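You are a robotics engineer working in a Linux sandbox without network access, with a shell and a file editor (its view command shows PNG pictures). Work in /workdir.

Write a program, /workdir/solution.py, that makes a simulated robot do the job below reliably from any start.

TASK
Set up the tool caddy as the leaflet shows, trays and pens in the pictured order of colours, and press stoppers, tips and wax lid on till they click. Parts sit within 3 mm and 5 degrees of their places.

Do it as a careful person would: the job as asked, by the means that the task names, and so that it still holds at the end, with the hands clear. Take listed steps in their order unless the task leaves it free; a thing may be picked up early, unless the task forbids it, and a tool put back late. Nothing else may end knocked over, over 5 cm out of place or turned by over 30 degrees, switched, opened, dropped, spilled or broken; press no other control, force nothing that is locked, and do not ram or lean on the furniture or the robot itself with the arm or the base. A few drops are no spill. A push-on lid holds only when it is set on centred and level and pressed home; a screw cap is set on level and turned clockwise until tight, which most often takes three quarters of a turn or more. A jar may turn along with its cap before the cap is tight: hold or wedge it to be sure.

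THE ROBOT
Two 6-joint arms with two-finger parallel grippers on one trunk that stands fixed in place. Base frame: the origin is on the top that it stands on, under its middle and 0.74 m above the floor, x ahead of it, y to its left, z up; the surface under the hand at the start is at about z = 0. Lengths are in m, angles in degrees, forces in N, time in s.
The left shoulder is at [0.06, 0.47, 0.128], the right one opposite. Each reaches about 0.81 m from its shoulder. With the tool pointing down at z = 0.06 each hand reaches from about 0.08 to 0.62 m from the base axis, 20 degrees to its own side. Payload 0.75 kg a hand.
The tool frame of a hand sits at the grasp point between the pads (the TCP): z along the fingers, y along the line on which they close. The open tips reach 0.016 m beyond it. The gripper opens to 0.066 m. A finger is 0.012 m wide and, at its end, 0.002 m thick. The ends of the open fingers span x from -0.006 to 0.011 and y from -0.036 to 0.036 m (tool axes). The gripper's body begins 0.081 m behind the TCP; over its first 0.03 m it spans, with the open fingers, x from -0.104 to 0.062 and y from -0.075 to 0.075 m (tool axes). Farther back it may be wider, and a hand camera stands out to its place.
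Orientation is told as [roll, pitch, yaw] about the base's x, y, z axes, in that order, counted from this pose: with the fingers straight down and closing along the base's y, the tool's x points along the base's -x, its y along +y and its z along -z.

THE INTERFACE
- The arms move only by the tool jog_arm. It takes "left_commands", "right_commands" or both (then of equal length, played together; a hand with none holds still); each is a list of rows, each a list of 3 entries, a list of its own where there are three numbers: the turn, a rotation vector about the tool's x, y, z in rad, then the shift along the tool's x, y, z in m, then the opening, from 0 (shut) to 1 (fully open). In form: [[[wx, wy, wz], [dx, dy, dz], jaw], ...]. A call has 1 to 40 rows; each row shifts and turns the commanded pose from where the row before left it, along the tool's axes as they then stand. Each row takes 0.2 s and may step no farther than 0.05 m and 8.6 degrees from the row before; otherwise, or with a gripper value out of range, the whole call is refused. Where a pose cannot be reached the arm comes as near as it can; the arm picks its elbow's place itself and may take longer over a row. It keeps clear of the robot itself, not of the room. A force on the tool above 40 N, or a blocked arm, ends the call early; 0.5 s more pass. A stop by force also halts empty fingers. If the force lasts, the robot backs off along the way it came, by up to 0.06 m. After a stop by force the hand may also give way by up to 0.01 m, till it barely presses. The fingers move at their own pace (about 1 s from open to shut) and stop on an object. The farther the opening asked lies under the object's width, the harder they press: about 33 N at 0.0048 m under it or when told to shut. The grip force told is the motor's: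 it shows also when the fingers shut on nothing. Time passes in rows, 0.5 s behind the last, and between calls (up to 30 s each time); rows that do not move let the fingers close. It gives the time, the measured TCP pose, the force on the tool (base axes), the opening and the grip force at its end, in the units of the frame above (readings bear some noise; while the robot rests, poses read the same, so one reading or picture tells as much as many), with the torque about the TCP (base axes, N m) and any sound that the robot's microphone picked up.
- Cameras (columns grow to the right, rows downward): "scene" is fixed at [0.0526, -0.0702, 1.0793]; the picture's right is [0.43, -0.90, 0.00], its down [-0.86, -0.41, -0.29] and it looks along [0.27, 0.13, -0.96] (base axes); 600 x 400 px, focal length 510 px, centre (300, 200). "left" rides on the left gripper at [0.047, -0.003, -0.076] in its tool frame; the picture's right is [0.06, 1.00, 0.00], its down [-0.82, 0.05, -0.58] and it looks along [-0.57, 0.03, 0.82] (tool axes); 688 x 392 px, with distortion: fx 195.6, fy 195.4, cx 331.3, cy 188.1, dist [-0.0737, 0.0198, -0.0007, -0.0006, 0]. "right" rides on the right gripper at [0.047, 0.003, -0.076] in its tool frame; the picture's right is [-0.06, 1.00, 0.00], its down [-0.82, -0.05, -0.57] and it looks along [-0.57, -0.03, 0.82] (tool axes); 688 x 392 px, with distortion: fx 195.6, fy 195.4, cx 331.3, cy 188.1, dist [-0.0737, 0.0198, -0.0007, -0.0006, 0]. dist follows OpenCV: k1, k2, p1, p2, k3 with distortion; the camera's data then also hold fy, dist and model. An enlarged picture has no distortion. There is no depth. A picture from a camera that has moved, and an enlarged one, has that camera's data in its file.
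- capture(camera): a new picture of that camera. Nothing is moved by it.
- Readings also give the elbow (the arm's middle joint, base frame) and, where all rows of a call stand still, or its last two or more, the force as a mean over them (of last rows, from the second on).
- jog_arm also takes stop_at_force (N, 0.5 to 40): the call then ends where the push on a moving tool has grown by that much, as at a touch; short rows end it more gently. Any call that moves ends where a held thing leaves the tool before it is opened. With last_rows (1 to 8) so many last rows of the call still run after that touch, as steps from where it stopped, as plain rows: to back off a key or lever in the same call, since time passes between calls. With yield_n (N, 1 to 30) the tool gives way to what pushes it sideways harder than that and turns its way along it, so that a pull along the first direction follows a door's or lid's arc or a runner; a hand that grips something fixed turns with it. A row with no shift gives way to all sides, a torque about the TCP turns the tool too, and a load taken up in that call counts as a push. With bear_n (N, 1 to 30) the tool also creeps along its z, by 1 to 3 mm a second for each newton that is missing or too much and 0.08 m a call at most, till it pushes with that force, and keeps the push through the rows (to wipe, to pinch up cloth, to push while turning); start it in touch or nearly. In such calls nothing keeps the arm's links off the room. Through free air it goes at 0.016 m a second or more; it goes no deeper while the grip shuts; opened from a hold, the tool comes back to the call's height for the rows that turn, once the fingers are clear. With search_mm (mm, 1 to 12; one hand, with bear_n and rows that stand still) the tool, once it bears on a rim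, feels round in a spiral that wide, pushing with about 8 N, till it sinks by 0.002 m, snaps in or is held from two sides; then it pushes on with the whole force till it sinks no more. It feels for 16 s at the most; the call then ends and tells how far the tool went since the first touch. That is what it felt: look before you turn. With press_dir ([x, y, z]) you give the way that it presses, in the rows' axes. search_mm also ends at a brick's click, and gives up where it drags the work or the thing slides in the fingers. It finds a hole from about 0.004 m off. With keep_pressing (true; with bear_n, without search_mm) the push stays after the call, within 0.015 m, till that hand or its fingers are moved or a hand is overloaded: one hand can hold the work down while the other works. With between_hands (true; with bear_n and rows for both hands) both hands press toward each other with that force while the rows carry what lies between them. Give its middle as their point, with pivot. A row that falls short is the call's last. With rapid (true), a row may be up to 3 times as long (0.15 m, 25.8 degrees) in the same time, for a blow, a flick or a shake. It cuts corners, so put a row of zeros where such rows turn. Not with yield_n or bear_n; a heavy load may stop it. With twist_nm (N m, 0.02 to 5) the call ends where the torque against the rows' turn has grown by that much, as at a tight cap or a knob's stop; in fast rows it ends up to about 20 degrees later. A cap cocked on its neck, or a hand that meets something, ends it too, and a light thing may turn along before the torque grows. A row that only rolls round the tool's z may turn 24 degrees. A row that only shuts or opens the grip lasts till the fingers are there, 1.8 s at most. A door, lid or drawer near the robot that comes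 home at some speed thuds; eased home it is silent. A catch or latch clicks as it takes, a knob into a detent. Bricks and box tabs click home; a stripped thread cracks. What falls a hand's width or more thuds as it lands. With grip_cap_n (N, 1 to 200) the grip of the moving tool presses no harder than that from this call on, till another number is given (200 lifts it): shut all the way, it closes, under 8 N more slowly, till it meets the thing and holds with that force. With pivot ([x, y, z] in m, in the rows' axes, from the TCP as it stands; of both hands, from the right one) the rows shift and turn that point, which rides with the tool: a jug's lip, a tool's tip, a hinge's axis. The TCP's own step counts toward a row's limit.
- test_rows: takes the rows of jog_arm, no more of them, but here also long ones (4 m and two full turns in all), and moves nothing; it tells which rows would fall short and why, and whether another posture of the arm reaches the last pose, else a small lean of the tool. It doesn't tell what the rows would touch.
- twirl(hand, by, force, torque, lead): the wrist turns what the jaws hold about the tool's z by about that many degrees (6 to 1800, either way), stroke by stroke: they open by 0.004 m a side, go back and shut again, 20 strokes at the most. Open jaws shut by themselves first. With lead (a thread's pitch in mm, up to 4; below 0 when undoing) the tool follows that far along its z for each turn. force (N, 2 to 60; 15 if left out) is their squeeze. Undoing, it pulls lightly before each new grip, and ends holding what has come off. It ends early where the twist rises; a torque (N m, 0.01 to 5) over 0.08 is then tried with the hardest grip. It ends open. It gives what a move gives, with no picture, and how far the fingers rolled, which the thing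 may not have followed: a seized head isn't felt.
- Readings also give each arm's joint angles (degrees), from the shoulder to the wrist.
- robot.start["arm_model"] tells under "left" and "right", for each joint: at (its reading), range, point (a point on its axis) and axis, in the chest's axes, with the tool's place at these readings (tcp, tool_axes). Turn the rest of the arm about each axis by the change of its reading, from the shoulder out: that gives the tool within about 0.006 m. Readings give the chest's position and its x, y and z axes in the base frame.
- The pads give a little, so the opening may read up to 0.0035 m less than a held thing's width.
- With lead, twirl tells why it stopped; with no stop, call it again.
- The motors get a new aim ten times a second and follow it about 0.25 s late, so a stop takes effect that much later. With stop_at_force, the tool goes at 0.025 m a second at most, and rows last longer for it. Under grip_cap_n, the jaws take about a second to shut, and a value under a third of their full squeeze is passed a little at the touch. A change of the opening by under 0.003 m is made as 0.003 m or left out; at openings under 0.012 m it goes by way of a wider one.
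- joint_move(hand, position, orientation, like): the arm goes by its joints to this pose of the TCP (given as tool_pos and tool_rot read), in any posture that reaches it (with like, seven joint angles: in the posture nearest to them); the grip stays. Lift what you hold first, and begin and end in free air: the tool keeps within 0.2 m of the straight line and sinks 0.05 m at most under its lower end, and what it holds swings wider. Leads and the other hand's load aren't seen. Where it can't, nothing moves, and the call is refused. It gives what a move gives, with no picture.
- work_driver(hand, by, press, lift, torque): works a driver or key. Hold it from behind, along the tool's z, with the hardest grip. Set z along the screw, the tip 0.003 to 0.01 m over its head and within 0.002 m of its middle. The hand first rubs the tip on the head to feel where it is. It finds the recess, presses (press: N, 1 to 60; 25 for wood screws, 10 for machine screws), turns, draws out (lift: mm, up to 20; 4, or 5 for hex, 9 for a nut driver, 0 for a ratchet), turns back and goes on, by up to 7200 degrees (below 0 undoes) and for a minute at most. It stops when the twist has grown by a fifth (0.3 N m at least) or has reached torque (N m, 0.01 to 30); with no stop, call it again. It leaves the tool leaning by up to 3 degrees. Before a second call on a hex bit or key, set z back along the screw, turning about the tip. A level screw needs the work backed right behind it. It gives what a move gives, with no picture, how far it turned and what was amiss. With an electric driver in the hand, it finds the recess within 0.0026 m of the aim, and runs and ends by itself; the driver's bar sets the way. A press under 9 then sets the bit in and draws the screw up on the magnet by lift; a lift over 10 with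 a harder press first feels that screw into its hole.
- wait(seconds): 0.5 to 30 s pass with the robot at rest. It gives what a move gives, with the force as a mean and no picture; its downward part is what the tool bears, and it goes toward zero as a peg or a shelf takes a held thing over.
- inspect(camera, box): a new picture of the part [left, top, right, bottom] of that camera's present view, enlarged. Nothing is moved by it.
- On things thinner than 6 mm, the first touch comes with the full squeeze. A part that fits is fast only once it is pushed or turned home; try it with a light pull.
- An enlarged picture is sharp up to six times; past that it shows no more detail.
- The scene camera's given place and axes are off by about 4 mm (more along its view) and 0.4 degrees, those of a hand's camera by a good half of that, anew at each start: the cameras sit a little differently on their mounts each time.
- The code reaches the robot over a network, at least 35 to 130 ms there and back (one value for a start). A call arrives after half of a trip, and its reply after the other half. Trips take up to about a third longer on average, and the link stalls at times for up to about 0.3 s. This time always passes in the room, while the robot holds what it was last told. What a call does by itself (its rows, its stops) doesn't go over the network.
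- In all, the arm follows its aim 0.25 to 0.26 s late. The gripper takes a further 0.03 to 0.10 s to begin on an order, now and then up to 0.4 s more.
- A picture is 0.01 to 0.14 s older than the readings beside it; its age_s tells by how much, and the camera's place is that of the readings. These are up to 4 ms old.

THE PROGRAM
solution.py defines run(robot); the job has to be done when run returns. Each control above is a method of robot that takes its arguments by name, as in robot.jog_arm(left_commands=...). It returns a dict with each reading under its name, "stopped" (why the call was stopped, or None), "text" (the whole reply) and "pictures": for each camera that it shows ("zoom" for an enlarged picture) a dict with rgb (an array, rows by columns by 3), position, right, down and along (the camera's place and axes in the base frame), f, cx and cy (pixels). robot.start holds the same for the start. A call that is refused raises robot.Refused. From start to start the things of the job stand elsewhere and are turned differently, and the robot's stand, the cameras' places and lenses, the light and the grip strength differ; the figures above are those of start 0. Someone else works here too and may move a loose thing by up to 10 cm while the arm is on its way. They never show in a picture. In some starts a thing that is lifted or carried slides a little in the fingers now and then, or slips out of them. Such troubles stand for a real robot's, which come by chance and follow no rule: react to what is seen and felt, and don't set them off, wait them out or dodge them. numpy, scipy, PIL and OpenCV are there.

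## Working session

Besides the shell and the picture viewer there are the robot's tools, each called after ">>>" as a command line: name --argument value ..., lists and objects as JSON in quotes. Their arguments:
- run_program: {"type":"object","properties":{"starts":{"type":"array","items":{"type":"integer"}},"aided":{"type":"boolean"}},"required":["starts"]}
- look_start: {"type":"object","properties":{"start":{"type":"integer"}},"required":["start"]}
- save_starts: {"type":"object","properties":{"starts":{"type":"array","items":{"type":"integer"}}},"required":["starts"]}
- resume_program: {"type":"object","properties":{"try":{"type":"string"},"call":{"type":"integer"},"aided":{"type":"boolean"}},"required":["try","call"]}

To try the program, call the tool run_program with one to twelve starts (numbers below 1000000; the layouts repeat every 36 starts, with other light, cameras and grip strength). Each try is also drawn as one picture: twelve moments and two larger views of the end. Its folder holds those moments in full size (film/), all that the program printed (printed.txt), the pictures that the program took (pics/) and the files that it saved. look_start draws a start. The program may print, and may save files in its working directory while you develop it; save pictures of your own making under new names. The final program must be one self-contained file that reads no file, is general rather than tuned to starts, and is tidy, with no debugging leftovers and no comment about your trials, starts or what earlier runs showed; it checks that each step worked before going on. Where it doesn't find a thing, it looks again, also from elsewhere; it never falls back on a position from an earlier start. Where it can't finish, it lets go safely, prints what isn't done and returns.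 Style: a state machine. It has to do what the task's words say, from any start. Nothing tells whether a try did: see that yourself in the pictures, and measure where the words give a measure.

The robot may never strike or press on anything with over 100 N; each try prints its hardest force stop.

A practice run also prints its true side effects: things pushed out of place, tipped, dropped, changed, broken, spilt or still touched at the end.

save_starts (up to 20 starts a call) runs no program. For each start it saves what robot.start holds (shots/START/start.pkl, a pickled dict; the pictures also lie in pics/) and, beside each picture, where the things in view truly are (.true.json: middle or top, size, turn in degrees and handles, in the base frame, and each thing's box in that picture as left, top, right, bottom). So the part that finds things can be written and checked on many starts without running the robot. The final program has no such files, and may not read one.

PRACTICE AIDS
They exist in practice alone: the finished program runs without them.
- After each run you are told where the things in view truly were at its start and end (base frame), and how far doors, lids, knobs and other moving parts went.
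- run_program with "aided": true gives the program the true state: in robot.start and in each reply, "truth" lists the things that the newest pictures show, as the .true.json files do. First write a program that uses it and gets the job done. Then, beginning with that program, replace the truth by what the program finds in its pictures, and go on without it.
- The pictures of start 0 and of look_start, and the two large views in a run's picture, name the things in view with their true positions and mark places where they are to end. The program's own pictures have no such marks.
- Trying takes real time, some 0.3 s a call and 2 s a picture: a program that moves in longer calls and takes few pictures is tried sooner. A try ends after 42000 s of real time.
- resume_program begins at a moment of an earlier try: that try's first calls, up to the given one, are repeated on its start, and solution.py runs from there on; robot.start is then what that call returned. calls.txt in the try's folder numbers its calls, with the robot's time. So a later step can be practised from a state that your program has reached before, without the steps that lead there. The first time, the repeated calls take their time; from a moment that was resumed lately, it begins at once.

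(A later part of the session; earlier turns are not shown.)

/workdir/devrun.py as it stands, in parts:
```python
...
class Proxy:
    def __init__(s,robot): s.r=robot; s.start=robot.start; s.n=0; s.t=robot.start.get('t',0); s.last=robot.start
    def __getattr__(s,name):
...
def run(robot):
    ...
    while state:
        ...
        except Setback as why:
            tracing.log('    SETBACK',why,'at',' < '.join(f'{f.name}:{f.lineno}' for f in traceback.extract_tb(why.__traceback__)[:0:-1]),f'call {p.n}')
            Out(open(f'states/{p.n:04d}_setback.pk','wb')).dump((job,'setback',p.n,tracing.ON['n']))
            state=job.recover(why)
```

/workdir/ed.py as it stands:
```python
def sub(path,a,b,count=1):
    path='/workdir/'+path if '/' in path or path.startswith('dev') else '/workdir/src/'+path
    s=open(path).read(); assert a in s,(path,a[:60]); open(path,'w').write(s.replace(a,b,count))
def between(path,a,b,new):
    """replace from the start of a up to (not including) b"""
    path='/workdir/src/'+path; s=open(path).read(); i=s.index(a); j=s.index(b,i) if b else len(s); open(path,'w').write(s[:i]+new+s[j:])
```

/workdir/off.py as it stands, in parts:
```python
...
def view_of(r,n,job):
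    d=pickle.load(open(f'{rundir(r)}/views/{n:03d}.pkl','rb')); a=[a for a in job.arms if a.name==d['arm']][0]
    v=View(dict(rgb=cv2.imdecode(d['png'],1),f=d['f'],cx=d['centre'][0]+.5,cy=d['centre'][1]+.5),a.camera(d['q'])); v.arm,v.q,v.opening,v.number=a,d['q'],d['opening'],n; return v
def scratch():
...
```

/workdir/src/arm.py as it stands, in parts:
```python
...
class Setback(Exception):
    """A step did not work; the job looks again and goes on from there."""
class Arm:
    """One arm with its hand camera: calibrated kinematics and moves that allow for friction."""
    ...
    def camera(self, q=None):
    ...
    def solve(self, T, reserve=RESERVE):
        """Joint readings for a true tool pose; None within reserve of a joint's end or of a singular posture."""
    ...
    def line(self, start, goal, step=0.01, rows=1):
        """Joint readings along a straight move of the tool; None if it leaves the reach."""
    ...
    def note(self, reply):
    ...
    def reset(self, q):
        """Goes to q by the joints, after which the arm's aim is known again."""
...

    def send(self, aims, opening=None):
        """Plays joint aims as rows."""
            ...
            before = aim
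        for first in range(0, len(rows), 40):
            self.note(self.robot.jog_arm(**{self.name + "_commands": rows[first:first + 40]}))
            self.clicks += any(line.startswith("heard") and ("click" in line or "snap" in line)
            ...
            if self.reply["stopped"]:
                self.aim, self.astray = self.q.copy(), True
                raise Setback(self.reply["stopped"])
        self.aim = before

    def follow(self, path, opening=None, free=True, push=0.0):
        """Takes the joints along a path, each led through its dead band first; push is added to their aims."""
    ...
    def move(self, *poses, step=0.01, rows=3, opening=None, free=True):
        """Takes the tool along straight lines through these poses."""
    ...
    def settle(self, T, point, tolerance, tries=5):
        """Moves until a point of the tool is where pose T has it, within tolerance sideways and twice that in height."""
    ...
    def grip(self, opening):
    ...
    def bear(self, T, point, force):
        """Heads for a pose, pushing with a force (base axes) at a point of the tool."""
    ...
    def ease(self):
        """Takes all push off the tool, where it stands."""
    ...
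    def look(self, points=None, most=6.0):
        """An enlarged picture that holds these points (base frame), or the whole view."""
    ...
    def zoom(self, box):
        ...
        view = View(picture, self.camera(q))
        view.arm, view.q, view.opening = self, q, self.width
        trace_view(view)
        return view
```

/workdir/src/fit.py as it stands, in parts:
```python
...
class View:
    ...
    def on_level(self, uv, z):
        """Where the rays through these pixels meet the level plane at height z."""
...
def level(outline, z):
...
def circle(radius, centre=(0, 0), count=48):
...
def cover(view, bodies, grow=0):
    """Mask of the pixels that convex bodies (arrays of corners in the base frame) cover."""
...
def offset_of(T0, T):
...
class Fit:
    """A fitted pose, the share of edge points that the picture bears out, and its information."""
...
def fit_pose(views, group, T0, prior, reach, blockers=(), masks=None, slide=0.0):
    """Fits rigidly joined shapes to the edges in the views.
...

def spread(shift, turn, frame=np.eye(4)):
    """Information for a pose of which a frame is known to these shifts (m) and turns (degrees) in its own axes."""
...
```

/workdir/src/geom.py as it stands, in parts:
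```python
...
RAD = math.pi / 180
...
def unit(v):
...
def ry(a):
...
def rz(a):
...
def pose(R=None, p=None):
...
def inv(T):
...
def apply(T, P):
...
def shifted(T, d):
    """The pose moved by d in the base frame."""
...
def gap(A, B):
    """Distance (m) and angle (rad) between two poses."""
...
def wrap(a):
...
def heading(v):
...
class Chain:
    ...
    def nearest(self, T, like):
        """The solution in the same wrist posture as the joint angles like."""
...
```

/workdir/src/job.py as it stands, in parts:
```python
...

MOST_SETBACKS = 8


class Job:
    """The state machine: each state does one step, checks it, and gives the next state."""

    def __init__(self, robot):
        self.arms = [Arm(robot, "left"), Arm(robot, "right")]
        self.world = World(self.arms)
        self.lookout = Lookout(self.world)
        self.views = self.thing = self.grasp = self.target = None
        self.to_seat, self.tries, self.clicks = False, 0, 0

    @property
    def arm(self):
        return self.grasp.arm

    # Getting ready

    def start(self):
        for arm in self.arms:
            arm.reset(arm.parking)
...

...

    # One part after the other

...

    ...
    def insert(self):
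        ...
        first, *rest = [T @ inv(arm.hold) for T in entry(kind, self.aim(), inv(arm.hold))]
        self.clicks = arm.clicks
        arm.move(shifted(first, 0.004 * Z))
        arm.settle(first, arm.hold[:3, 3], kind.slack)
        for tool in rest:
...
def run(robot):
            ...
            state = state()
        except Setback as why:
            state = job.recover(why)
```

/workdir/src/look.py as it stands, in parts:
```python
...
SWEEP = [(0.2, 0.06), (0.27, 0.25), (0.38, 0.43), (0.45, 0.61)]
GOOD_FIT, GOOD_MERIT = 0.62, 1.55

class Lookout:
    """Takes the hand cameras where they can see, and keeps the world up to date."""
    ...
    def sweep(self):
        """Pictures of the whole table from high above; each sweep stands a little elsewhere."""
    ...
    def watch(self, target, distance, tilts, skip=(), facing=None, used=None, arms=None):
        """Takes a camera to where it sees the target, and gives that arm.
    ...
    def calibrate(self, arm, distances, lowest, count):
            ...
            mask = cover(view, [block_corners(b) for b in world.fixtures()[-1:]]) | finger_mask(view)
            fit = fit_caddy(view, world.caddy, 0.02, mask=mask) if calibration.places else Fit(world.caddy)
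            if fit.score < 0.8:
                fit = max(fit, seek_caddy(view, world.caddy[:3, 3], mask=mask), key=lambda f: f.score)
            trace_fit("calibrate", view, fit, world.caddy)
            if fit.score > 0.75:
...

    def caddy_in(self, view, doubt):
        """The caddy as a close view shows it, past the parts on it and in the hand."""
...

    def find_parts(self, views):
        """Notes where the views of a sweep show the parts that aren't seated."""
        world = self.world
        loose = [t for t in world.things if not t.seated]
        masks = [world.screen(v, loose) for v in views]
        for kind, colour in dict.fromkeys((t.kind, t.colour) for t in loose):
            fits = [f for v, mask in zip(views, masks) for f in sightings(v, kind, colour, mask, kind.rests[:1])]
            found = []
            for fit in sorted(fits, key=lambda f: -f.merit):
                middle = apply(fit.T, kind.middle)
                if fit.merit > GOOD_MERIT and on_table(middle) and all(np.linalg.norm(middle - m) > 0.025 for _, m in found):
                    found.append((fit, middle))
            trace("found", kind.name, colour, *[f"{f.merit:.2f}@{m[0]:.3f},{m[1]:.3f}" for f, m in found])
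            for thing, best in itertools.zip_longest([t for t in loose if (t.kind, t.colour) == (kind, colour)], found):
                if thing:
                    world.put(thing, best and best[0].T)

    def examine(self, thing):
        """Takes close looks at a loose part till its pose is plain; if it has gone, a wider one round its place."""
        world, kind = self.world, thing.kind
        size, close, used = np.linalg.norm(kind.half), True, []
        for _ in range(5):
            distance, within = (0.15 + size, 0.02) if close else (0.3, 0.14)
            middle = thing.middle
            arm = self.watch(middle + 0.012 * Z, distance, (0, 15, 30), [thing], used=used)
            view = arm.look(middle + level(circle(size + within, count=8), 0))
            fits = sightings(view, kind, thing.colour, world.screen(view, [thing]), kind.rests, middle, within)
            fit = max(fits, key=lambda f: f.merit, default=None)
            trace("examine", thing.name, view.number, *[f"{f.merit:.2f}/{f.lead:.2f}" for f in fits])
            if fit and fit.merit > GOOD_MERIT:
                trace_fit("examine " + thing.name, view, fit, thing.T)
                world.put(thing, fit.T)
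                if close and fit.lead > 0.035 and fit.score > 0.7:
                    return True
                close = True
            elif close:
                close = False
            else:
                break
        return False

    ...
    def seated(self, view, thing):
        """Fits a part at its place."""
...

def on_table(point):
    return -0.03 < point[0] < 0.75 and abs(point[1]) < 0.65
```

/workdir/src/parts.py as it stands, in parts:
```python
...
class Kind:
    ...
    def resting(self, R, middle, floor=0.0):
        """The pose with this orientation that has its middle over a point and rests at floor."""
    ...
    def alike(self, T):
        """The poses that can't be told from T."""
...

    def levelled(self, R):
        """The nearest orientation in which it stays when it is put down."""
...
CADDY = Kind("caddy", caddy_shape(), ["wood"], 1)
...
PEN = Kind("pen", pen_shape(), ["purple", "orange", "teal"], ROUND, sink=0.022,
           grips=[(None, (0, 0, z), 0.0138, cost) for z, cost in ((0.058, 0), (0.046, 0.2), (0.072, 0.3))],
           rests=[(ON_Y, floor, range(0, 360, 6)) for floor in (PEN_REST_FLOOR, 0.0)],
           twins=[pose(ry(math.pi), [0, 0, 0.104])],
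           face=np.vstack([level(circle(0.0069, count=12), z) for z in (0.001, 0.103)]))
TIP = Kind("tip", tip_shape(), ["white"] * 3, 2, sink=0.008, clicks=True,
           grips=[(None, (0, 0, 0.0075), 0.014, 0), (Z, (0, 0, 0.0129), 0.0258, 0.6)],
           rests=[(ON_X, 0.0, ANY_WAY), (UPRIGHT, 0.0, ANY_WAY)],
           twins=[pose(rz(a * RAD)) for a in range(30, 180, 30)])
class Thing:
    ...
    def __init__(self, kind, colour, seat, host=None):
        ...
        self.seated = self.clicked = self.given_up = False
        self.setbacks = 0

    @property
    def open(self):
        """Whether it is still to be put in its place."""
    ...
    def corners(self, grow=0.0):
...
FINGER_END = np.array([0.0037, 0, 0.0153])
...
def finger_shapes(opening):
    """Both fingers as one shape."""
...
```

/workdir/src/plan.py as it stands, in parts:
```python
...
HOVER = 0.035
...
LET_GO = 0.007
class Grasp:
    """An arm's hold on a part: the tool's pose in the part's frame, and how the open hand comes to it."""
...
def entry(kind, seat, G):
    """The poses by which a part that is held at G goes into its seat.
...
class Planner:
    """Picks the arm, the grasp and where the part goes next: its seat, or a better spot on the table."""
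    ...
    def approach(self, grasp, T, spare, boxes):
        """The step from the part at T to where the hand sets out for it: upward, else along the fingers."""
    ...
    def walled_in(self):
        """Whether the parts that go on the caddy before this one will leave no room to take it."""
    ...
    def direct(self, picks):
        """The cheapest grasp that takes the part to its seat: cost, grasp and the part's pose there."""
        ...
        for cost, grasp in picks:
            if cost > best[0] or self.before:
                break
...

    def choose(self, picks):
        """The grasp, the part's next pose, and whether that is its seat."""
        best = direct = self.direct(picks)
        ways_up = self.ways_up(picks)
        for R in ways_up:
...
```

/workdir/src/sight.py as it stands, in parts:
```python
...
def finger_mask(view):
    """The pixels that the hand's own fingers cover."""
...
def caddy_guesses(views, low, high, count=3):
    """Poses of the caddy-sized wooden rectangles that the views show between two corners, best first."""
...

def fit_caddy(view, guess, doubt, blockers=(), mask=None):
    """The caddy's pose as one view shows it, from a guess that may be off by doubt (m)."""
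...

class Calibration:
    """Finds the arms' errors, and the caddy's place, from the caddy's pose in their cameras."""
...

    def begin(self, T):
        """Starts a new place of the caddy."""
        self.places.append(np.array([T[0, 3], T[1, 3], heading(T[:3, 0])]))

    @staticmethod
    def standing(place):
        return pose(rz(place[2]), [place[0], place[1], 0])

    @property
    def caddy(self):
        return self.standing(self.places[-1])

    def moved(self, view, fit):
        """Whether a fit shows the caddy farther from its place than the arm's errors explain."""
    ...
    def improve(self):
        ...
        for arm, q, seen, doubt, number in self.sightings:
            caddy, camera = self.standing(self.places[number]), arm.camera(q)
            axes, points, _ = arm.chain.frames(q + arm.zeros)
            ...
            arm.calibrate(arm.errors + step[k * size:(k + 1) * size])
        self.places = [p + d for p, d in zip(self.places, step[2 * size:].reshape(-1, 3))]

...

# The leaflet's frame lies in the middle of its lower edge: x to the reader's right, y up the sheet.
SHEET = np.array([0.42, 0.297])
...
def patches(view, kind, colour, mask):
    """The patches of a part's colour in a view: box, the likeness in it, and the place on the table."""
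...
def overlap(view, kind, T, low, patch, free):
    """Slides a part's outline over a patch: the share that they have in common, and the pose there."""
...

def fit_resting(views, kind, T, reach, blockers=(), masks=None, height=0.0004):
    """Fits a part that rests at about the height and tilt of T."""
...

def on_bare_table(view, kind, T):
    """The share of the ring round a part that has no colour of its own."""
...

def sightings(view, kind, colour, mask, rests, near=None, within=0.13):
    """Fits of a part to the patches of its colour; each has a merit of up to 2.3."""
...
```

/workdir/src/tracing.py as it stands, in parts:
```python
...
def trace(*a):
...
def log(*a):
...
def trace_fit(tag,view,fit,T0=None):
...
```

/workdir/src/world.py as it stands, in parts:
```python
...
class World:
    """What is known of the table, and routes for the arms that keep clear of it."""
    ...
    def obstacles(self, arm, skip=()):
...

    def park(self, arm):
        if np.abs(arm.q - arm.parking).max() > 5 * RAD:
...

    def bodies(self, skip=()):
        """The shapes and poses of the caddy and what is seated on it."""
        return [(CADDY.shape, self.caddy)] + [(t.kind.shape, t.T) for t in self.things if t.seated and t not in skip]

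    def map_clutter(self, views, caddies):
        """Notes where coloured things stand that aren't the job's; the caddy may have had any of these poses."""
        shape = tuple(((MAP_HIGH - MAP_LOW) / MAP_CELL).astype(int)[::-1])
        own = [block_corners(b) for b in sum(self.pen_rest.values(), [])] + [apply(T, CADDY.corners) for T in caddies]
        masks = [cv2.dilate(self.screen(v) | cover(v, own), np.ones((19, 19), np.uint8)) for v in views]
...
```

```bash
cd /workdir && cat > e1.py <<'EOF'
from ed import *
# ---- fit
sub('fit.py','''def spread(shift, turn, frame=np.eye(4)):''','''def freed(information, roll):
    """The information about a pose that may also have rolled by so many degrees about its own z."""
    return np.linalg.inv(np.linalg.inv(information) + np.diag([0, 0, 0, 0, 0, (roll * RAD) ** 2]))


def spread(shift, turn, frame=np.eye(4)):''')
sub('parts.py','''    def levelled(self, R):''','''    def nearest(self, T, other):
        return min(self.alike(T), key=lambda A: -np.trace(A[:3, :3].T @ other[:3, :3]))

    def levelled(self, R):''')
# ---- sight
between('sight.py','def fit_caddy','class Calibration','''def fit_caddy(view, group, guess, doubt, mask):
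    """The caddy's pose as one view shows it, from a guess that may be off by doubt (m)."""
    loose = spread(0.03, 6)
    fit = fit_pose([view], group, guess, loose, min(doubt, 0.012), masks=[mask], slide=doubt)
    return fit_pose([view], group, fit.T, loose, 0.004, masks=[mask])


def seek_caddy(view, group, near, mask):
    """The best fit of the caddy anywhere within 0.12 m of a pose."""
    guess = caddy_guesses([view], near[:2, 3] - 0.12, near[:2, 3] + 0.12, 1)[0][1]
    guess = guess @ pose(rz(math.pi * (guess[:3, 0] @ near[:3, 0] < 0)))
    best = Fit(guess)
    for turn in (0, 180, 5, 185, -5, 175):
        best = max(best, fit_caddy(view, group, guess @ pose(rz(turn * RAD)), 0.025, mask), key=lambda f: f.score)
        if best.score > 0.8:
            break
    return best


''')
between('sight.py','def fit_resting','def on_bare_table','''def fit_resting(view, kind, T, reach, mask, blockers=(), height=0.0004):
    """Fits a part that rests at about the height and tilt of T."""
    prior = spread([0.01, 0.01, height], [0.5, 0.5, 15], pose(T[:3, :3].T, kind.middle))
    return fit_pose([view], kind.group, T, freed(prior, 12 * (kind is TIP)), reach, blockers, [mask])


''')
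between('sight.py','def sightings',None,'''def outline_guesses(view, kind, rest, patch):
    """The poses in one way of resting whose outlines cover a patch best, each with the share covered."""
    (R, floor, headings), (*window, centre) = rest, patch
    middle = view.on_level(centre, apply(kind.resting(R, np.zeros(3), floor), kind.middle)[2])
    tries = [overlap(view, kind, kind.resting(rz(a * RAD) @ R, middle, floor), *window) for a in headings]
    found = []
    for share, T in sorted(tries, key=lambda t: -t[0]):
        if share > 0.45 and len(found) < 4 and all(gap(kind.nearest(T, other), other)[1] > 25 * RAD for _, other in found):
            about = pose(None, apply(T, kind.middle))
            for turn in (4, -4, 2, -2) if kind.half.max() > 0.03 else ():
                turned = about @ pose(rz(turn * RAD)) @ inv(about) @ T
                share, T = max((share, T), overlap(view, kind, turned, *window), key=lambda t: t[0])
            found.append((share, T))
    return found


def sightings(view, kind, colour, mask, rests, near=None, within=0.13):
    """Fits of a part to the patches of its colour.

    Each has a merit of up to 2.3, and a lead over the next best way in which the part might lie.
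    """
    found = []
    for patch in patches(view, kind, colour, mask):
        if near is not None and np.linalg.norm((view.on_level(patch[-1], near[2]) - near)[:2]) > within:
            continue
        guesses = [(share, T, 0.06 * (rest is rests[0])) for rest in rests for share, T in outline_guesses(view, kind, rest, patch)]
        most = max((share for share, _, _ in guesses), default=0)
        fits = [(fit_resting(view, kind, T, 0.003, mask), share, usual) for share, T, usual in guesses if share > most - 0.15]
        if fits:
            fit, share, _ = max(fits, key=lambda f: f[0].score + 0.5 * f[1] + f[2])
            twins = [fit] + [fit_resting(view, kind, fit.T @ twin, 0.002, mask) for twin in kind.twins]
            fit = max(twins, key=lambda f: f.score)
            others = [f.score for f in twins if gap(kind.nearest(f.T, fit.T), fit.T)[1] > 40 * RAD]
            fit.lead = fit.score - max(others, default=0)
            fit.merit = fit.score + share + 0.3 * (kind is PEN or on_bare_table(view, kind, fit.T))
            found.append(fit)
    return found
''')
# ---- world
sub('world.py','''    def bodies(self, skip=()):
        """The shapes and poses of the caddy and what is seated on it."""
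        return [(CADDY.shape, self.caddy)] + [(t.kind.shape, t.T) for t in self.things if t.seated and t not in skip]
''','''    def bodies(self, skip=()):
        """The shapes and poses of the caddy and what is seated on it."""
        return [(CADDY.shape, self.caddy)] + [(t.kind.shape, t.T) for t in self.things if t.seated and t not in skip]

    def assembly(self):
        """The same in the caddy's own frame."""
        return [(shape, inv(self.caddy) @ T) for shape, T in self.bodies()]
''')
# ---- arm
sub('arm.py','''    def send(self, aims, opening=None):''','''    def regain(self):
        """After a call that was cut short: lifts the tool clear and makes the arm's aim known again."""
        self.aim, self.push, self.astray = self.q.copy(), 0.0, False
        tool = self.tool()
        for way in (Z, -tool[:3, 2]):
            path = self.line(tool, shifted(tool, 0.03 * way))
            if path:
                self.follow(path, free=False)
                break
        self.reset(self.q)

    def send(self, aims, opening=None):''')
sub('arm.py','''        for first in range(0, len(rows), 40):
            self.note(''','''        self.astray = True
        for first in range(0, len(rows), 40):
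            self.note(''')
sub('arm.py','''                self.aim, self.astray = self.q.copy(), True
                raise Setback(self.reply["stopped"])
        self.aim = before
''','''                raise Setback(self.reply["stopped"])
        self.aim, self.astray = before, False
''')
sub('arm.py','''        view.arm, view.q, view.opening = self, q, self.width
''','''        view.arm, view.q, view.opening = self, q, self.width
        view.held = [(self.thing.kind.shape, self.tool(q) @ self.hold)] if self.thing else []
''')
# ---- look
sub('look.py','''            fit = fit_caddy(view, world.caddy, 0.02, mask=mask) if calibration.places else Fit(world.caddy)
            if fit.score < 0.8:
                fit = max(fit, seek_caddy(view, world.caddy[:3, 3], mask=mask), key=lambda f: f.score)
''','''            fit = fit_caddy(view, CADDY.group, world.caddy, 0.02, mask) if calibration.places else Fit(world.caddy)
            if fit.score < 0.8:
                fit = max(fit, seek_caddy(view, CADDY.group, world.caddy, mask), key=lambda f: f.score)
''')
between('look.py','    def caddy_in','    # The leaflet','''    def caddy_in(self, view, doubt, others=()):
        """Takes the caddy's pose from a close view, as the arm's present posture has it; tells whether it is there."""
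        world = self.world
        level_pose = Calibration.standing(world.caddy)
        prior = spread([doubt, doubt, 0.0008], [0.25, 0.25, doubt * 500], inv(level_pose) @ pose(None, view.on_level(view.centre, 0)))
        fit = fit_pose([view], world.assembly(), level_pose, prior, doubt + 0.002, view.held + list(others), [finger_mask(view)])
        trace_fit("caddy", view, fit, world.caddy)
        if fit.score > GOOD_FIT:
            world.put_caddy(fit.T)
        return fit.score > GOOD_FIT

    def find_caddy(self):
        """Looks for the caddy round where it last stood."""
        world, used = self.world, []
        for distance in (0.34, 0.4, 0.28):
            arm = self.watch(apply(world.caddy, [0, 0, 0.04]), distance, (0, 15, 30), world.things, used=used)
            view = arm.look(world.caddy[:3, 3] + level(circle(0.24, count=8), 0))
            mask = finger_mask(view) | cover(view, [apply(T, shape.vertices) for shape, T in view.held], 4)
            fit = fit_caddy(view, world.assembly(), world.caddy, 0.012, mask)
            if fit.score < 0.8:
                fit = max(fit, seek_caddy(view, world.assembly(), world.caddy, mask), key=lambda f: f.score)
            trace_fit("find caddy", view, fit, world.caddy)
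            if fit.score > GOOD_FIT:
                world.put_caddy(Calibration.standing(fit.T))
                return
        raise Setback("the caddy is not in sight")

''')
between('sight.py','    def begin(self, T):','    def moved(self','''    def begin(self, T):
        """Starts a new place of the caddy."""
        self.places.append(self.standing(T))

    @staticmethod
    def standing(T):
        return pose(rz(heading(T[:3, 0])), T[:3, 3] * [1, 1, 0])

    @property
    def caddy(self):
        return self.places[-1]

''')
sub('sight.py','caddy, camera = self.standing(self.places[number]), arm.camera(q)','caddy, camera = self.places[number], arm.camera(q)')
sub('sight.py','self.places = [p + d for p, d in zip(self.places, step[2 * size:].reshape(-1, 3))]','''self.places = [shifted(T @ pose(rz(turn)), [x, y, 0])
                       for T, (x, y, turn) in zip(self.places, step[2 * size:].reshape(-1, 3))]''')
between('look.py','    def find_parts','def on_table','''    def find_parts(self, views):
        """Notes where the views of a sweep show the parts that aren't seated."""
        world = self.world
        loose = [t for t in world.things if not t.seated]
        masks = [world.screen(v, loose) for v in views]
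        for kind, colour in dict.fromkeys((t.kind, t.colour) for t in loose):
            things, found = [t for t in loose if (t.kind, t.colour) == (kind, colour)], []
            for rests in (kind.rests[:1], kind.rests):
                fits = [f for v, mask in zip(views, masks) if len(found) < len(things) for f in sightings(v, kind, colour, mask, rests)]
                for fit in sorted(fits, key=lambda f: -f.merit):
                    middle = apply(fit.T, kind.middle)
                    if fit.merit > GOOD_MERIT and on_table(middle) and all(np.linalg.norm(middle - m) > 0.025 for _, m in found):
                        found.append((fit, middle))
            trace("found", kind.name, colour, *[f"{f.merit:.2f}@{m[0]:.3f},{m[1]:.3f}" for f, m in found])
            for thing, (fit, _) in zip(things, found + [(None, None)] * len(things)):
                world.put(thing, fit and fit.T)

    def examine(self, thing):
        """Takes close looks at a loose part till its pose is plain; if it has gone, wider ones round its place."""
        world, kind = self.world, thing.kind
        size, misses, used = np.linalg.norm(kind.half), 0, []
        for _ in range(6):
            distance, within = (0.3, 0.16) if misses else (0.15 + size, 0.02)
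            middle = thing.middle
            arm = self.watch(middle + 0.012 * Z, distance, (0, 15, 30), [thing], used=used)
            view = arm.look(middle + level(circle(size + within, count=8), 0))
            fits = sightings(view, kind, thing.colour, world.screen(view, [thing]), kind.rests, middle, within)
            fit = max(fits, key=lambda f: f.merit, default=None)
            trace("examine", thing.name, view.number, *[f"{f.merit:.2f}/{f.lead:.2f}" for f in fits])
            if fit and fit.merit > GOOD_MERIT:
                trace_fit("examine " + thing.name, view, fit, thing.T)
                world.put(thing, fit.T)
                if not misses and fit.lead > 0.04 and fit.score > 0.7:
                    return True
                misses = 0
            else:
                misses += 1
                if misses > 2:
                    break
        return False

    def lying(self, arm, thing):
        """Fits a part that lies under the open hand."""
        view = arm.look(thing.corners(0.008))
        fit = fit_resting(view, thing.kind, thing.T, 0.003, finger_mask(view), self.world.bodies([thing]), 0.0008)
        trace_fit("lying " + thing.name, view, fit, thing.T)
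        return fit

    def held(self, arm, doubt=0.0003):
        """Measures how the hand holds its part, which is known to within doubt unless it has slid."""
        kind = arm.thing.kind
        view = arm.look(apply(arm.tool() @ arm.hold, kind.corners + 0.004 * np.sign(kind.corners - kind.middle)))
        tool, pads = arm.tool(view.q), inv(arm.hold) @ pose(None, FINGER_END)
        fingers = [(finger_shapes(view.opening + 0.003), tool)]

        def fit_from(turned, shift, turn, slide=0.0):
            guess = tool @ arm.hold @ pads @ pose(ry(turned * RAD)) @ inv(pads)
            prior = spread([shift, min(shift, 0.001), shift], [min(turn, 2), turn, min(turn, 2)], pads)
            return fit_pose([view], kind.group, guess, freed(prior, 4 * turn * (kind is TIP)),
                            min(0.003, 0.001 + shift), fingers, slide=slide)

        fit = fit_from(0, doubt, 1500 * doubt)
        trace_fit("held " + arm.thing.name, view, fit, tool @ arm.hold)
        for enough, turns, slides in ((0.85, (0, -12, 12, -25, 25), (0, 0.008)), (GOOD_FIT, range(-70, 71, 10), (0.006, 0.016))):
            if fit.score < enough:
                best = max((fit_from(turned, 0.004, 6, slide) for turned in turns for slide in slides), key=lambda f: f.score)
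                if best.score > fit.score + 0.12:
                    fit = best
                    trace_fit("slid " + arm.thing.name, view, best, tool @ arm.hold)
        if fit.score < GOOD_FIT - 0.1:
            raise Setback("it doesn't sit in the hand as it should")
        arm.hold = inv(tool) @ fit.T

    def host_in(self, view, host):
        """Measures the part that a held part goes on."""
        prior = spread(0.0006, [1.5, 1.5, 0.1] if host.kind is PEN else 0.6)
        fit = fit_pose([view], host.kind.group, host.T, prior, 0.003, self.world.bodies([host]) + view.held, [finger_mask(view)])
        trace_fit("host " + host.name, view, fit, host.T)
        if fit.score < GOOD_FIT - 0.1:
            raise Setback(f"the {host.name} isn't as it should be")
        host.T = fit.T

    def seated_in(self, view, thing):
        """Fits a part at its place on the caddy."""
        prior = freed(spread([0.001, 0.001, 0.002], 2.5), 10 * (thing.kind is TIP))
        fits = [fit_pose([view], thing.kind.group, thing.T @ pose(rz(turn * RAD)), prior, 0.003, self.world.bodies([thing]), [finger_mask(view)])
                for turn in ((0, -15, 15) if thing.kind is TIP else (0,))]
        fit = max(fits, key=lambda f: f.score)
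        trace_fit("seated " + thing.name, view, fit, thing.kind.nearest(self.world.place_of(thing), fit.T))
        return fit

    def in_place(self, thing):
        """The best fit of a part at its place, from up to three sides."""
        best, used = Fit(thing.T), []
        while len(used) < 3 and best.score < 0.8:
            arm = self.watch(thing.middle + 0.02 * Z, 0.16, (30, 45) if thing.kind is TIP else (45, 60), [thing], used=used)
            view = arm.look(thing.corners(0.025))
            before = self.world.caddy
            self.caddy_in(view, 0.002, [] if thing.seated else [(thing.kind.shape, thing.T)])
            best.T = self.world.caddy @ inv(before) @ best.T
            best = max(best, self.seated_in(view, thing), key=lambda f: f.score)
        return best

    def doubtful(self):
        """The seated parts that two views of the whole caddy don't bear out."""
        world, used = self.world, []
        left = [t for t in world.things if t.seated]
        for _ in range(2):
            arm = self.watch(apply(world.caddy, [0, 0, 0.06]), 0.28, (30, 45), world.things, facing=-world.caddy[:3, 1], used=used)
            view = arm.look(np.vstack([apply(world.caddy, CADDY.corners)] + [t.corners() for t in left]))
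            if not self.caddy_in(view, 0.003):
                self.find_caddy()
                continue
            fits = [(t, self.seated_in(view, t)) for t in left]
            left = [t for t, fit in fits if fit.score < 0.7 or gap(fit.T, t.T)[0] > 0.003]
            if not left:
                break
        return left


''')
between('job.py','MOST_SETBACKS = 8','    # Getting ready','''MOST_SETBACKS = 8
PUSHES = (5, 10, 15, 20, 25, 29, 33, 37)
OVER_SEAT = 0.025


class Job:
    """The state machine: each state does one step, checks it, and gives the next state."""

    def __init__(self, robot):
        self.arms = [Arm(robot, "left"), Arm(robot, "right")]
        self.world = World(self.arms)
        self.lookout = Lookout(self.world)
        self.views = self.thing = self.grasp = self.target = None
        self.to_seat = False
        self.tries = self.clicks = self.setbacks = self.reviews = 0

    @property
    def arm(self):
        return self.grasp.arm

''')
between('job.py','    # One part after the other',None,'''    # Taking a part

    def choose(self):
        """Takes the parts in the leaflet's order; one that the pens would wall in is moved aside before them."""
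        for thing in self.world.things:
            thing.given_up |= bool(thing.host and thing.host.given_up)
        left = [t for t in self.world.things if t.open]
        self.thing = left[0] if left else None
        if not left:
            return self.review
        if self.thing.kind is PEN:
            self.thing = next((t for t in left[1:] if t.T is not None and not t.moves and Planner(self.world, t).walled_in()), self.thing)
        return self.locate

    def locate(self):
        return self.plan if self.thing.T is not None and self.lookout.examine(self.thing) else self.search

    def search(self):
        self.lookout.find_caddy()
        self.lookout.find_parts(self.lookout.sweep())
        raise Setback("it was not where it was thought to be")

    def plan(self):
        planner = Planner(self.world, self.thing)
        self.grasp, self.target, self.to_seat = planner.choose(planner.picks())
        trace("plan", self.arm.name, self.to_seat, self.grasp.width * 1000, (self.thing.T @ self.grasp.G)[2, :3], (self.target @ self.grasp.G)[2, :3])
        return self.pick

    def take(self):
        """Closes the hand on the part."""
        thing, grasp, arm = self.thing, self.grasp, self.arm
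        self.world.travel(arm, shifted(thing.T @ grasp.G, grasp.way), grasp.width + grasp.spare)
        fit = self.lookout.lying(arm, thing)
        if fit.score < GOOD_FIT or gap(fit.T, thing.T)[0] > 0.006:
            raise Setback("it has moved")
        tool = fit.T @ thing.kind.unrolled(thing.T, fit.T) @ grasp.G
        thing.T = fit.T
        arm.move(shifted(tool, 0.012 * unit(grasp.way)))
        arm.settle(tool, FINGER_END, 0.0008, 4)
        arm.grip(max(0.0, grasp.width - 0.012))
        trace("width", arm.width * 1000, arm.reply[arm.name + "_grip_force"])
        if not self.gripping():
            raise Setback("the fingers didn't close on it")
        aside = apply(inv(arm.tool()) @ tool, FINGER_END)[1]
        arm.thing, arm.hold = thing, shifted(inv(arm.tool()) @ thing.T, -aside * Y)
        return tool

    def gripping(self):
        return -0.005 < self.arm.width - self.grasp.width < 0.002

    def pick(self):
        self.arm.move(shifted(self.take(), self.grasp.way))
        self.lookout.held(self.arm, doubt=0.001)
        self.tries = 0
        return self.carry if self.to_seat else self.set_down

    def set_down(self):
        arm, thing = self.arm, self.thing
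        planner = Planner(self.world, thing)
        way = planner.approach(self.grasp, self.target, LET_GO, planner.now)
        self.world.travel(arm, shifted(self.target, HOVER * Z if way is None else way) @ inv(arm.hold))
        self.lookout.held(arm)
        tool = self.target @ inv(arm.hold)
        arm.settle(shifted(tool, 0.004 * Z), FINGER_END, 0.001, 2)
        arm.move(tool, free=False)
        self.let_go(HOVER * Z if way is None else way)
        thing.T = thing.kind.resting(thing.kind.levelled(thing.T[:3, :3]), thing.middle)
        thing.moves += 1
        if thing.moves > 4:
            raise Setback("moving it doesn't bring it nearer to its place")
        return self.choose

    def let_go(self, way):
        arm = self.arm
        self.thing.T = arm.tool() @ arm.hold
        arm.grip(self.grasp.width + LET_GO)
        arm.thing = None
        arm.move(shifted(arm.tool(), way))

    # Putting it in its place

    def aim(self):
        """The part's pose in its seat, in the turn that is nearest to the planned one."""
        self.target = self.thing.kind.nearest(self.world.place_of(self.thing), self.target)
        return self.target

    def over_seat(self):
        return shifted(self.aim(), (self.thing.kind.sink + OVER_SEAT) * Z) @ inv(self.arm.hold)

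    def carry(self):
        self.world.travel(self.arm, self.over_seat())
        return self.align

    def align(self):
        """Measures the hold and the seat from just above it."""
        arm, thing, world, lookout = self.arm, self.thing, self.world, self.lookout
        lookout.held(arm)
        if gap(arm.tool(), self.over_seat())[1] > 6 * RAD:
            return self.replan
        seen = lookout.caddy_in(arm.look(apply(world.caddy, CADDY.corners)), 0.003)
        view = arm.look(apply(self.aim(), level(circle(0.045, count=8), thing.kind.sink)))
        if not lookout.caddy_in(view, 0.001) and not seen:
            before = world.caddy
            lookout.find_caddy()
            self.tries += 1
            if gap(before, world.caddy)[0] > 0.003 or self.tries < 2:
                return self.replan
            raise Setback("its seat can't be seen")
        if thing.host:
            lookout.host_in(view, thing.host)
        return self.insert

    def miss(self):
        """Where the held part's foot is against its seat, in the seat's axes."""
        miss = offset_of(self.target, self.arm.tool() @ self.arm.hold)
        trace("miss", miss[:3] * 1000, miss[3:] / RAD, "force", self.arm.force)
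        return miss

    def insert(self):
        arm, kind = self.arm, self.thing.kind
        self.target = shifted(self.aim(), 0.0008 * (self.tries > 1) * unit(np.r_[self.world.random.normal(size=2), 0]))
        first, *rest = [T @ inv(arm.hold) for T in entry(kind, self.target, inv(arm.hold))]
        self.clicks = arm.clicks
        arm.move(shifted(first, 0.004 * Z))
        arm.settle(first, arm.hold[:3, 3], kind.slack)
        for tool in rest:
            arm.move(tool, step=0.003, free=False)
            trace_call(self.miss())
        return self.press

    def push(self, force):
        """Pushes the held part on along its seat's axis; gives how far it still has to go."""
        axis = self.target[:3, 2]
        self.arm.bear(shifted(self.target, (self.miss()[2] - 0.0015) * axis) @ inv(self.arm.hold),
                      self.arm.hold[:3, 3], -force * axis)
        return self.miss()[2]

    def press(self):
        arm, thing, kind = self.arm, self.thing, self.thing.kind
        left = self.miss()[2]
        for force in PUSHES if kind.clicks else (4,):
            if arm.clicks > self.clicks or np.linalg.norm(arm.force) > 33:
                break
            left = self.push(force)
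            if force >= 10 and left > kind.sink - 0.001:
                break
        thing.clicked = arm.clicks > self.clicks
        arm.ease()
        if thing.clicked if kind.clicks else left < (0.006 if kind is PEN else 0.003):
            self.let_go((kind.sink + 0.03) * Z)
            return self.check
        arm.move(self.over_seat())
        self.tries += 1
        if self.tries > 3:
            raise Setback("it doesn't go home")
        return self.align

    def check(self):
        """Looks at a part that was let go in its seat."""
        thing, kind, world = self.thing, self.thing.kind, self.world
        if thing.clicked:
            thing.T = world.place_of(thing) @ pose(rz(heading((inv(world.place_of(thing)) @ thing.T)[:3, 0])))
        fit = self.lookout.in_place(thing)
        seat = world.place_of(thing)
        miss = offset_of(kind.nearest(seat, fit.T), fit.T)
        thing.T, thing.seated = fit.T, False
        if fit.score < GOOD_FIT - 0.1 * thing.clicked:
            thing.clicked = False
            raise Setback("it is not in its seat")
        if not thing.clicked and (miss[2] > (0.008 if kind is PEN else 0.0035) or np.linalg.norm(miss[3:5]) > 5 * RAD):
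            thing.setbacks += 1
            return self.plan if thing.setbacks < MOST_SETBACKS else self.recover
        thing.seated = True
        aside = np.clip((inv(seat) @ fit.T)[:2, 3], -0.0005, 0.0005)
        thing.T = seat @ pose(rz(miss[5] if kind is TIP else 0), np.r_[aside, 0])
        return self.turn if kind is TIP and abs(miss[5]) > 2.5 * RAD and thing.turns < 3 else self.choose

    def turn(self):
        """Takes a seated tip again and turns it, with its pen, till its blade lies as the leaflet shows."""
        thing = self.thing
        thing.turns += 1
        picks = [g for _, g in Planner(self.world, thing).picks() if abs(g.G[2, 1]) < 0.5]
        if not picks:
            raise Setback("no grasp turns it")
        self.grasp, before = picks[0], thing.T
        self.take()
        turn = heading(thing.kind.nearest(self.world.place_of(thing), before)[:3, 0]) - heading(before[:3, 0])
        self.arm.move(self.arm.tool() @ self.arm.hold @ pose(rz(wrap(turn))) @ inv(self.arm.hold), rows=5, free=False)
        self.let_go(self.grasp.way)
        return self.check

    def review(self):
        """Looks over the whole caddy; what isn't in its place is done again."""
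        self.reviews += 1
        doubtful = self.lookout.doubtful() if self.reviews < 4 else []
        for thing in doubtful:
            if self.lookout.in_place(thing).score < GOOD_FIT - 0.1:
                thing.seated = thing.clicked = False
        return self.choose if any(t.open for t in self.world.things) else self.finish

    # After a setback

    def replan(self):
        """Finds a new way for the part that the hand holds: to its seat, or after many tries to the table."""
        arm, thing = self.arm, self.thing
        self.lookout.held(arm)
        thing.T = arm.tool() @ arm.hold
        grasp = Grasp(arm, inv(arm.hold), self.grasp.width, 0.0)
        planner = Planner(self.world, thing)
        self.grasp, self.target, self.to_seat = planner.choose([(0.0, grasp)], self.tries < 3 and thing.open)
        return self.carry if self.to_seat else self.set_down

    def recover(self):
        """Frees the arms, and goes on with what the hand holds or by looking again."""
        thing, world = self.thing, self.world
        for arm in self.arms:
            if arm.thing and (thing.seated or thing.kind.clicks and arm.clicks > self.clicks):
                return self.release
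            if arm.thing and (not self.gripping() or "left" in str(arm.reply["stopped"]).split()[1:]):
                thing.T = thing.kind.resting(thing.kind.rests[0][0], apply(arm.tool(), FINGER_END))
                arm.thing = None
            if not arm.thing and arm.width < 0.05 and arm.astray | (arm.reply[arm.name + "_grip_force"] > 5):
                arm.aim = arm.q.copy() if arm.astray else arm.aim
                arm.grip(arm.width + 0.012)
                arm.astray = True
            if arm.astray:
                arm.regain()
        if thing is None:
            return self.finish if self.setbacks > 3 else self.review if world.things else self.start
        thing.given_up = thing.setbacks >= MOST_SETBACKS and not thing.seated
        return self.replan if self.grasp and self.arm.thing else self.choose

    def release(self):
        """Lets go of a part that has clicked home, though the move was cut short."""
        arm = self.arm
        if arm.astray:
            arm.aim, arm.push, arm.astray = arm.q.copy(), 0.0, False
            arm.move(self.aim() @ inv(arm.hold), step=0.003)
        self.thing.clicked = True
        self.let_go((self.thing.kind.sink + 0.03) * Z)
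        arm.reset(arm.q)
        return self.check

    def setback(self, why):
        """Counts a setback against the part in hand, or against the job as a whole."""
        counted = self.thing or self
        counted.setbacks += 1
        print(f"{self.thing.name if self.thing else 'job'}: {why}")
        return self.recover if counted.setbacks < MOST_SETBACKS + 4 else None

    def finish(self):
        self.thing = None
        for arm in self.arms:
            self.world.park(arm)
        return None

    def report(self):
        left = [t.name for t in self.world.things if not t.seated]
        print("Nothing is done." if not self.world.things else "Not done: " + ", ".join(left) if left else "The caddy is set up.")


def run(robot):
    job = Job(robot)
    state = job.start
    while state:
        try:
            state = state()
        except (Setback, robot.Refused) as why:
            state = job.setback(why)
    job.report()
''')
sub('job.py','''        aside = apply(inv(arm.tool()) @ tool, FINGER_END)[1]
''','''        self.clicks = arm.clicks
        aside = apply(inv(arm.tool()) @ tool, FINGER_END)[1]
''')
sub('job.py','''        self.clicks = arm.clicks
        arm.move(shifted(first''','''        arm.move(shifted(first''')
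sub('job.py','''        tool = fit.T @ thing.kind.unrolled(thing.T, fit.T) @ grasp.G
''','''        roll = offset_of(thing.T, fit.T)[5] * (thing.kind is TIP)
        tool = fit.T @ pose(rz(-roll)) @ grasp.G
''')
sub('parts.py','        self.setbacks = 0\n','        self.setbacks = self.moves = self.turns = 0\n')
sub('plan.py','''    def choose(self, picks):
        """The grasp, the part's next pose, and whether that is its seat."""
        best = direct = self.direct(picks)
''','''    def choose(self, picks, may_seat=True):
        """The grasp, the part's next pose, and whether that is its seat."""
        best = direct = self.direct(picks) if may_seat and not self.before else self.NOTHING
''')
sub('plan.py','if cost > best[0] or self.before:','if cost > best[0]:')
open('/workdir/src/tracing.py','a').write('\ndef trace_call(*a): pass\n')
sub('devrun.py','def __init__(s,robot): s.r=robot;','def __init__(s,robot): s.r=robot; s.Refused=robot.Refused;')
s=open('devrun.py').read()
s=s.replace('except Setback as why:','except Exception as why:').replace('state=job.recover(why)','''if not isinstance(why,(Setback,robot.Refused)): tracing.log(traceback.format_exc()); break
            state=job.setback(why)
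            if conf.get('halt') and eval(conf['halt']): break
    job.report()''')
s=s.replace("tracing.log('    SETBACK',why,","tracing.log('    SETBACK',job.thing and job.thing.name,why,")
open('devrun.py','w').write(s)
s=open('off.py').read().replace("v.arm,v.q,v.opening,v.number=a,d['q'],d['opening'],n;","v.arm,v.q,v.opening,v.number=a,d['q'],d['opening'],n; v.held=[(a.thing.kind.shape,a.tool(v.q)@a.hold)] if a.thing else [];"); open('off.py','w').write(s)
EOF
python3 e1.py && python3 -c "import devrun" && echo '{"halt":"sum(t.setbacks for t in job.world.things)+job.setbacks>5"}' > conf.json; sed -n '/def find_leaflet/,/self.world.leaflet = T/p' src/look.py | head -3
```

```text
    def find_leaflet(self, views):
        for view in views:
            view.pose = view.arm.camera(view.q)
```

```bash
cd /workdir && cat > e1.py <<'EOF'
from ed import *
sub('look.py',''', inv(level_pose) @ pose(None, view.on_level(view.centre, 0)))''',')')
sub('look.py','''            best.T = self.world.caddy @ inv(before) @ best.T
''','''            change = self.world.caddy @ inv(before)
            best.T, thing.T = change @ best.T, thing.T if thing.seated else change @ thing.T
''')
sub('look.py','''        """Measures how the hand holds its part, which is known to within doubt unless it has slid."""''','''        """Measures the hold on a part, which is known to within doubt unless it has slid; tells whether it was seen."""''')
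sub('look.py','''        if fit.score < GOOD_FIT - 0.1:
            raise Setback("it doesn't sit in the hand as it should")
        arm.hold = inv(tool) @ fit.T
''','''        if fit.score > FAIR_FIT:
            arm.hold = inv(tool) @ fit.T
        return fit.score > FAIR_FIT
''')
sub('look.py','GOOD_FIT, GOOD_MERIT = 0.62, 1.55','FAIR_FIT, GOOD_FIT, GOOD_MERIT = 0.52, 0.62, 1.55')
sub('look.py','GOOD_FIT - 0.1','FAIR_FIT',9)
sub('job.py','fit.score < GOOD_FIT - 0.1 * thing.clicked','fit.score < (FAIR_FIT if thing.clicked else GOOD_FIT)')
sub('job.py','GOOD_FIT - 0.1','FAIR_FIT',9)
sub('job.py','''        self.lookout.held(self.arm, doubt=0.001)
        self.tries = 0
''','''        self.tries = 0
        if not self.lookout.held(self.arm, doubt=0.001):
            raise Setback("it doesn't sit in the hand as it should")
''')
sub('job.py','''        lookout.held(arm)
        if gap(arm.tool()''','''        if not lookout.held(arm):
            raise Setback("it doesn't sit in the hand as it should")
        if gap(arm.tool()''')
sub('job.py','''        self.lookout.held(arm)
        thing.T = arm.tool() @ arm.hold
''','''        may_seat = self.lookout.held(arm) and self.tries < 3 and thing.open
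        thing.T = arm.tool() @ arm.hold
''')
sub('job.py','self.tries < 3 and thing.open)','may_seat)')
sub('job.py','''        return self.recover if counted.setbacks < MOST_SETBACKS + 4 else None
''','''        if counted.setbacks < MOST_SETBACKS + 3:
            return self.recover
        return self.abandon if counted.setbacks < MOST_SETBACKS + 6 and self.thing else None

    def abandon(self):
        """Gives the part up: lowers it on what is under it, and lets go."""
        self.thing.given_up = True
        for arm in self.arms:
            if arm.astray:
                arm.regain()
            if arm.thing:
                arm.move(self.world.lowest(arm), free=False)
                self.let_go(HOVER * Z)
        return self.choose
''')
sub('world.py','''    def park(self, arm):''','''    def lowest(self, arm):
        """The tool's pose straight below its present one at which the part in the hand is about to touch."""
        boxes, load, tool = self.obstacles(arm), apply(arm.hold, arm.thing.kind.skin), arm.tool()
        while (q := arm.solve(shifted(tool, -0.002 * Z), 0)) is not None and self.room(arm, q, boxes, arm.width, load) > -0.002:
            tool = shifted(tool, -0.002 * Z)
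        return tool

    def park(self, arm):''')
EOF
python3 e1.py && python3 -c "import devrun"; python3 --version; cat solution.py
```

```text
Python 3.13.15
import sys; sys.path.insert(0,'/workdir')
from devrun import run
```

>>> run_program --starts '[1,2]'

```text
start 1: the program ran to its end; ended at 1050 s after 669 calls; force stops 0; side effects: none; picture: runs/027_start1/film.png
truly, at the start (base frame, m): tool caddy middle [0.377, -0.056, 0.017], turned -99.0 degrees; spouted tray middle [0.231, 0.185, 0.009], turned -145.0 degrees; spouted tray middle [0.16, 0.319, 0.009], turned -149.0 degrees; spouted tray middle [0.38, 0.291, 0.009], turned 156.0 degrees; spouted tray middle [0.146, -0.025, 0.009], turned 82.0 degrees; resin pen middle [0.222, -0.356, 0.019], turned -52.0 degrees; resin pen middle [0.162, -0.28, 0.019], turned -52.0 degrees; resin pen middle [0.192, -0.319, 0.019], turned -52.0 degrees; wax pot middle [0.13, -0.106, 0.011], turned 152.0 degrees; spout stopper middle [0.446, 0.366, 0.005], turned -164.0 degrees; spout stopper middle [0.417, 0.209, 0.005], turned 31.0 degrees; spout stopper middle [0.31, 0.244, 0.005], turned 169.0 degrees; spout stopper middle [0.356, 0.144, 0.005], turned 145.0 degrees; placer tip middle [0.21, -0.108, 0.007], turned -48.0 degrees; placer tip middle [0.372, -0.427, 0.007], turned -1.0 degrees; placer tip middle [0.349, -0.294, 0.007], turned -134.0 degrees
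truly, at the end (base frame, m): tool caddy middle [0.377, -0.056, 0.017], turned -99.0 degrees; spouted tray middle [0.367, 0.042, 0.021], turned -99.0 degrees; spouted tray middle [0.357, -0.021, 0.021], turned -99.0 degrees; spouted tray middle [0.347, -0.084, 0.021], turned -99.0 degrees; spouted tray middle [0.337, -0.147, 0.021], turned -99.0 degrees; resin pen middle [0.45, 0.03, 0.068], turned 83.0 degrees; resin pen middle [0.44, -0.03, 0.068], turned 62.0 degrees; resin pen middle [0.431, -0.089, 0.068], turned 58.0 degrees; wax pot middle [0.419, -0.16, 0.023], turned -114.0 degrees; spout stopper middle [0.373, -0.153, 0.029], turned 81.0 degrees; spout stopper middle [0.404, 0.036, 0.029], turned 81.0 degrees; spout stopper middle [0.383, -0.09, 0.029], turned 81.0 degrees; spout stopper middle [0.394, -0.027, 0.029], turned 81.0 degrees; placer tip middle [0.431, -0.089, 0.129], turned -100.0 degrees; placer tip middle [0.44, -0.03, 0.129], turned -107.0 degrees; placer tip middle [0.45, 0.03, 0.129], turned -100.0 degrees
white tray: it was not where it was thought to be
tip of the orange pen: it has moved
The caddy is set up.

start 2: the program ran to its end; ended at 1253 s after 861 calls; force stops 0; side effects: none; picture: runs/027_start2/film.png
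truly, at the start (base frame, m): tool caddy middle [0.349, -0.027, 0.017], turned -92.0 degrees; spouted tray middle [0.382, 0.427, 0.009], turned -54.0 degrees; spouted tray middle [0.219, 0.173, 0.009], turned 8.0 degrees; spouted tray middle [0.626, 0.252, 0.009], turned 124.0 degrees; spouted tray middle [0.172, 0.042, 0.009], turned -85.0 degrees; resin pen middle [0.242, -0.365, 0.019], turned -89.0 degrees; resin pen middle [0.24, -0.267, 0.019], turned -89.0 degrees; resin pen middle [0.241, -0.317, 0.019], turned -89.0 degrees; wax pot middle [0.196, -0.169, 0.011], turned -74.0 degrees; spout stopper middle [0.473, 0.225, 0.005], turned 123.0 degrees; spout stopper middle [0.295, 0.273, 0.005], turned 56.0 degrees; spout stopper middle [0.297, 0.369, 0.005], turned 62.0 degrees; spout stopper middle [0.403, 0.156, 0.005], turned -137.0 degrees; placer tip middle [0.47, -0.004, 0.007], turned -161.0 degrees; placer tip middle [0.421, -0.272, 0.007], turned -159.0 degrees; wax pot lid middle [0.449, -0.21, 0.006], turned -147.0 degrees
truly, at the end (base frame, m): tool caddy middle [0.349, -0.027, 0.017], turned -92.0 degrees; spouted tray middle [0.327, 0.07, 0.021], turned -92.0 degrees; spouted tray middle [0.325, 0.006, 0.021], turned -91.0 degrees; spouted tray middle [0.323, -0.057, 0.021], turned -92.0 degrees; spouted tray middle [0.321, -0.121, 0.021], turned -92.0 degrees; resin pen middle [0.41, 0.068, 0.068], turned 97.0 degrees; resin pen middle [0.408, 0.008, 0.068], turned -160.0 degrees; resin pen middle [0.407, -0.052, 0.068], turned 94.0 degrees; wax pot middle [0.405, -0.124, 0.023], turned -123.0 degrees; spout stopper middle [0.364, 0.069, 0.029], turned 88.0 degrees; spout stopper middle [0.358, -0.123, 0.029], turned 88.0 degrees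; spout stopper middle [0.362, 0.005, 0.029], turned 88.0 degrees; spout stopper middle [0.36, -0.059, 0.029], turned 88.0 degrees; placer tip middle [0.329, -0.2, 0.013], turned 5.0 degrees; placer tip middle [0.408, 0.008, 0.129], turned -92.0 degrees; placer tip middle [0.41, 0.068, 0.129], turned -93.0 degrees
white tray: it was not where it was thought to be
blue tray: moving it doesn't bring it nearer to its place
tip of the teal pen: it was not where it was thought to be
tip of the teal pen: it was not where it was thought to be
tip of the teal pen: it was not where it was thought to be
tip of the teal pen: it was not where it was thought to be
Not done: tip of the teal pen
```

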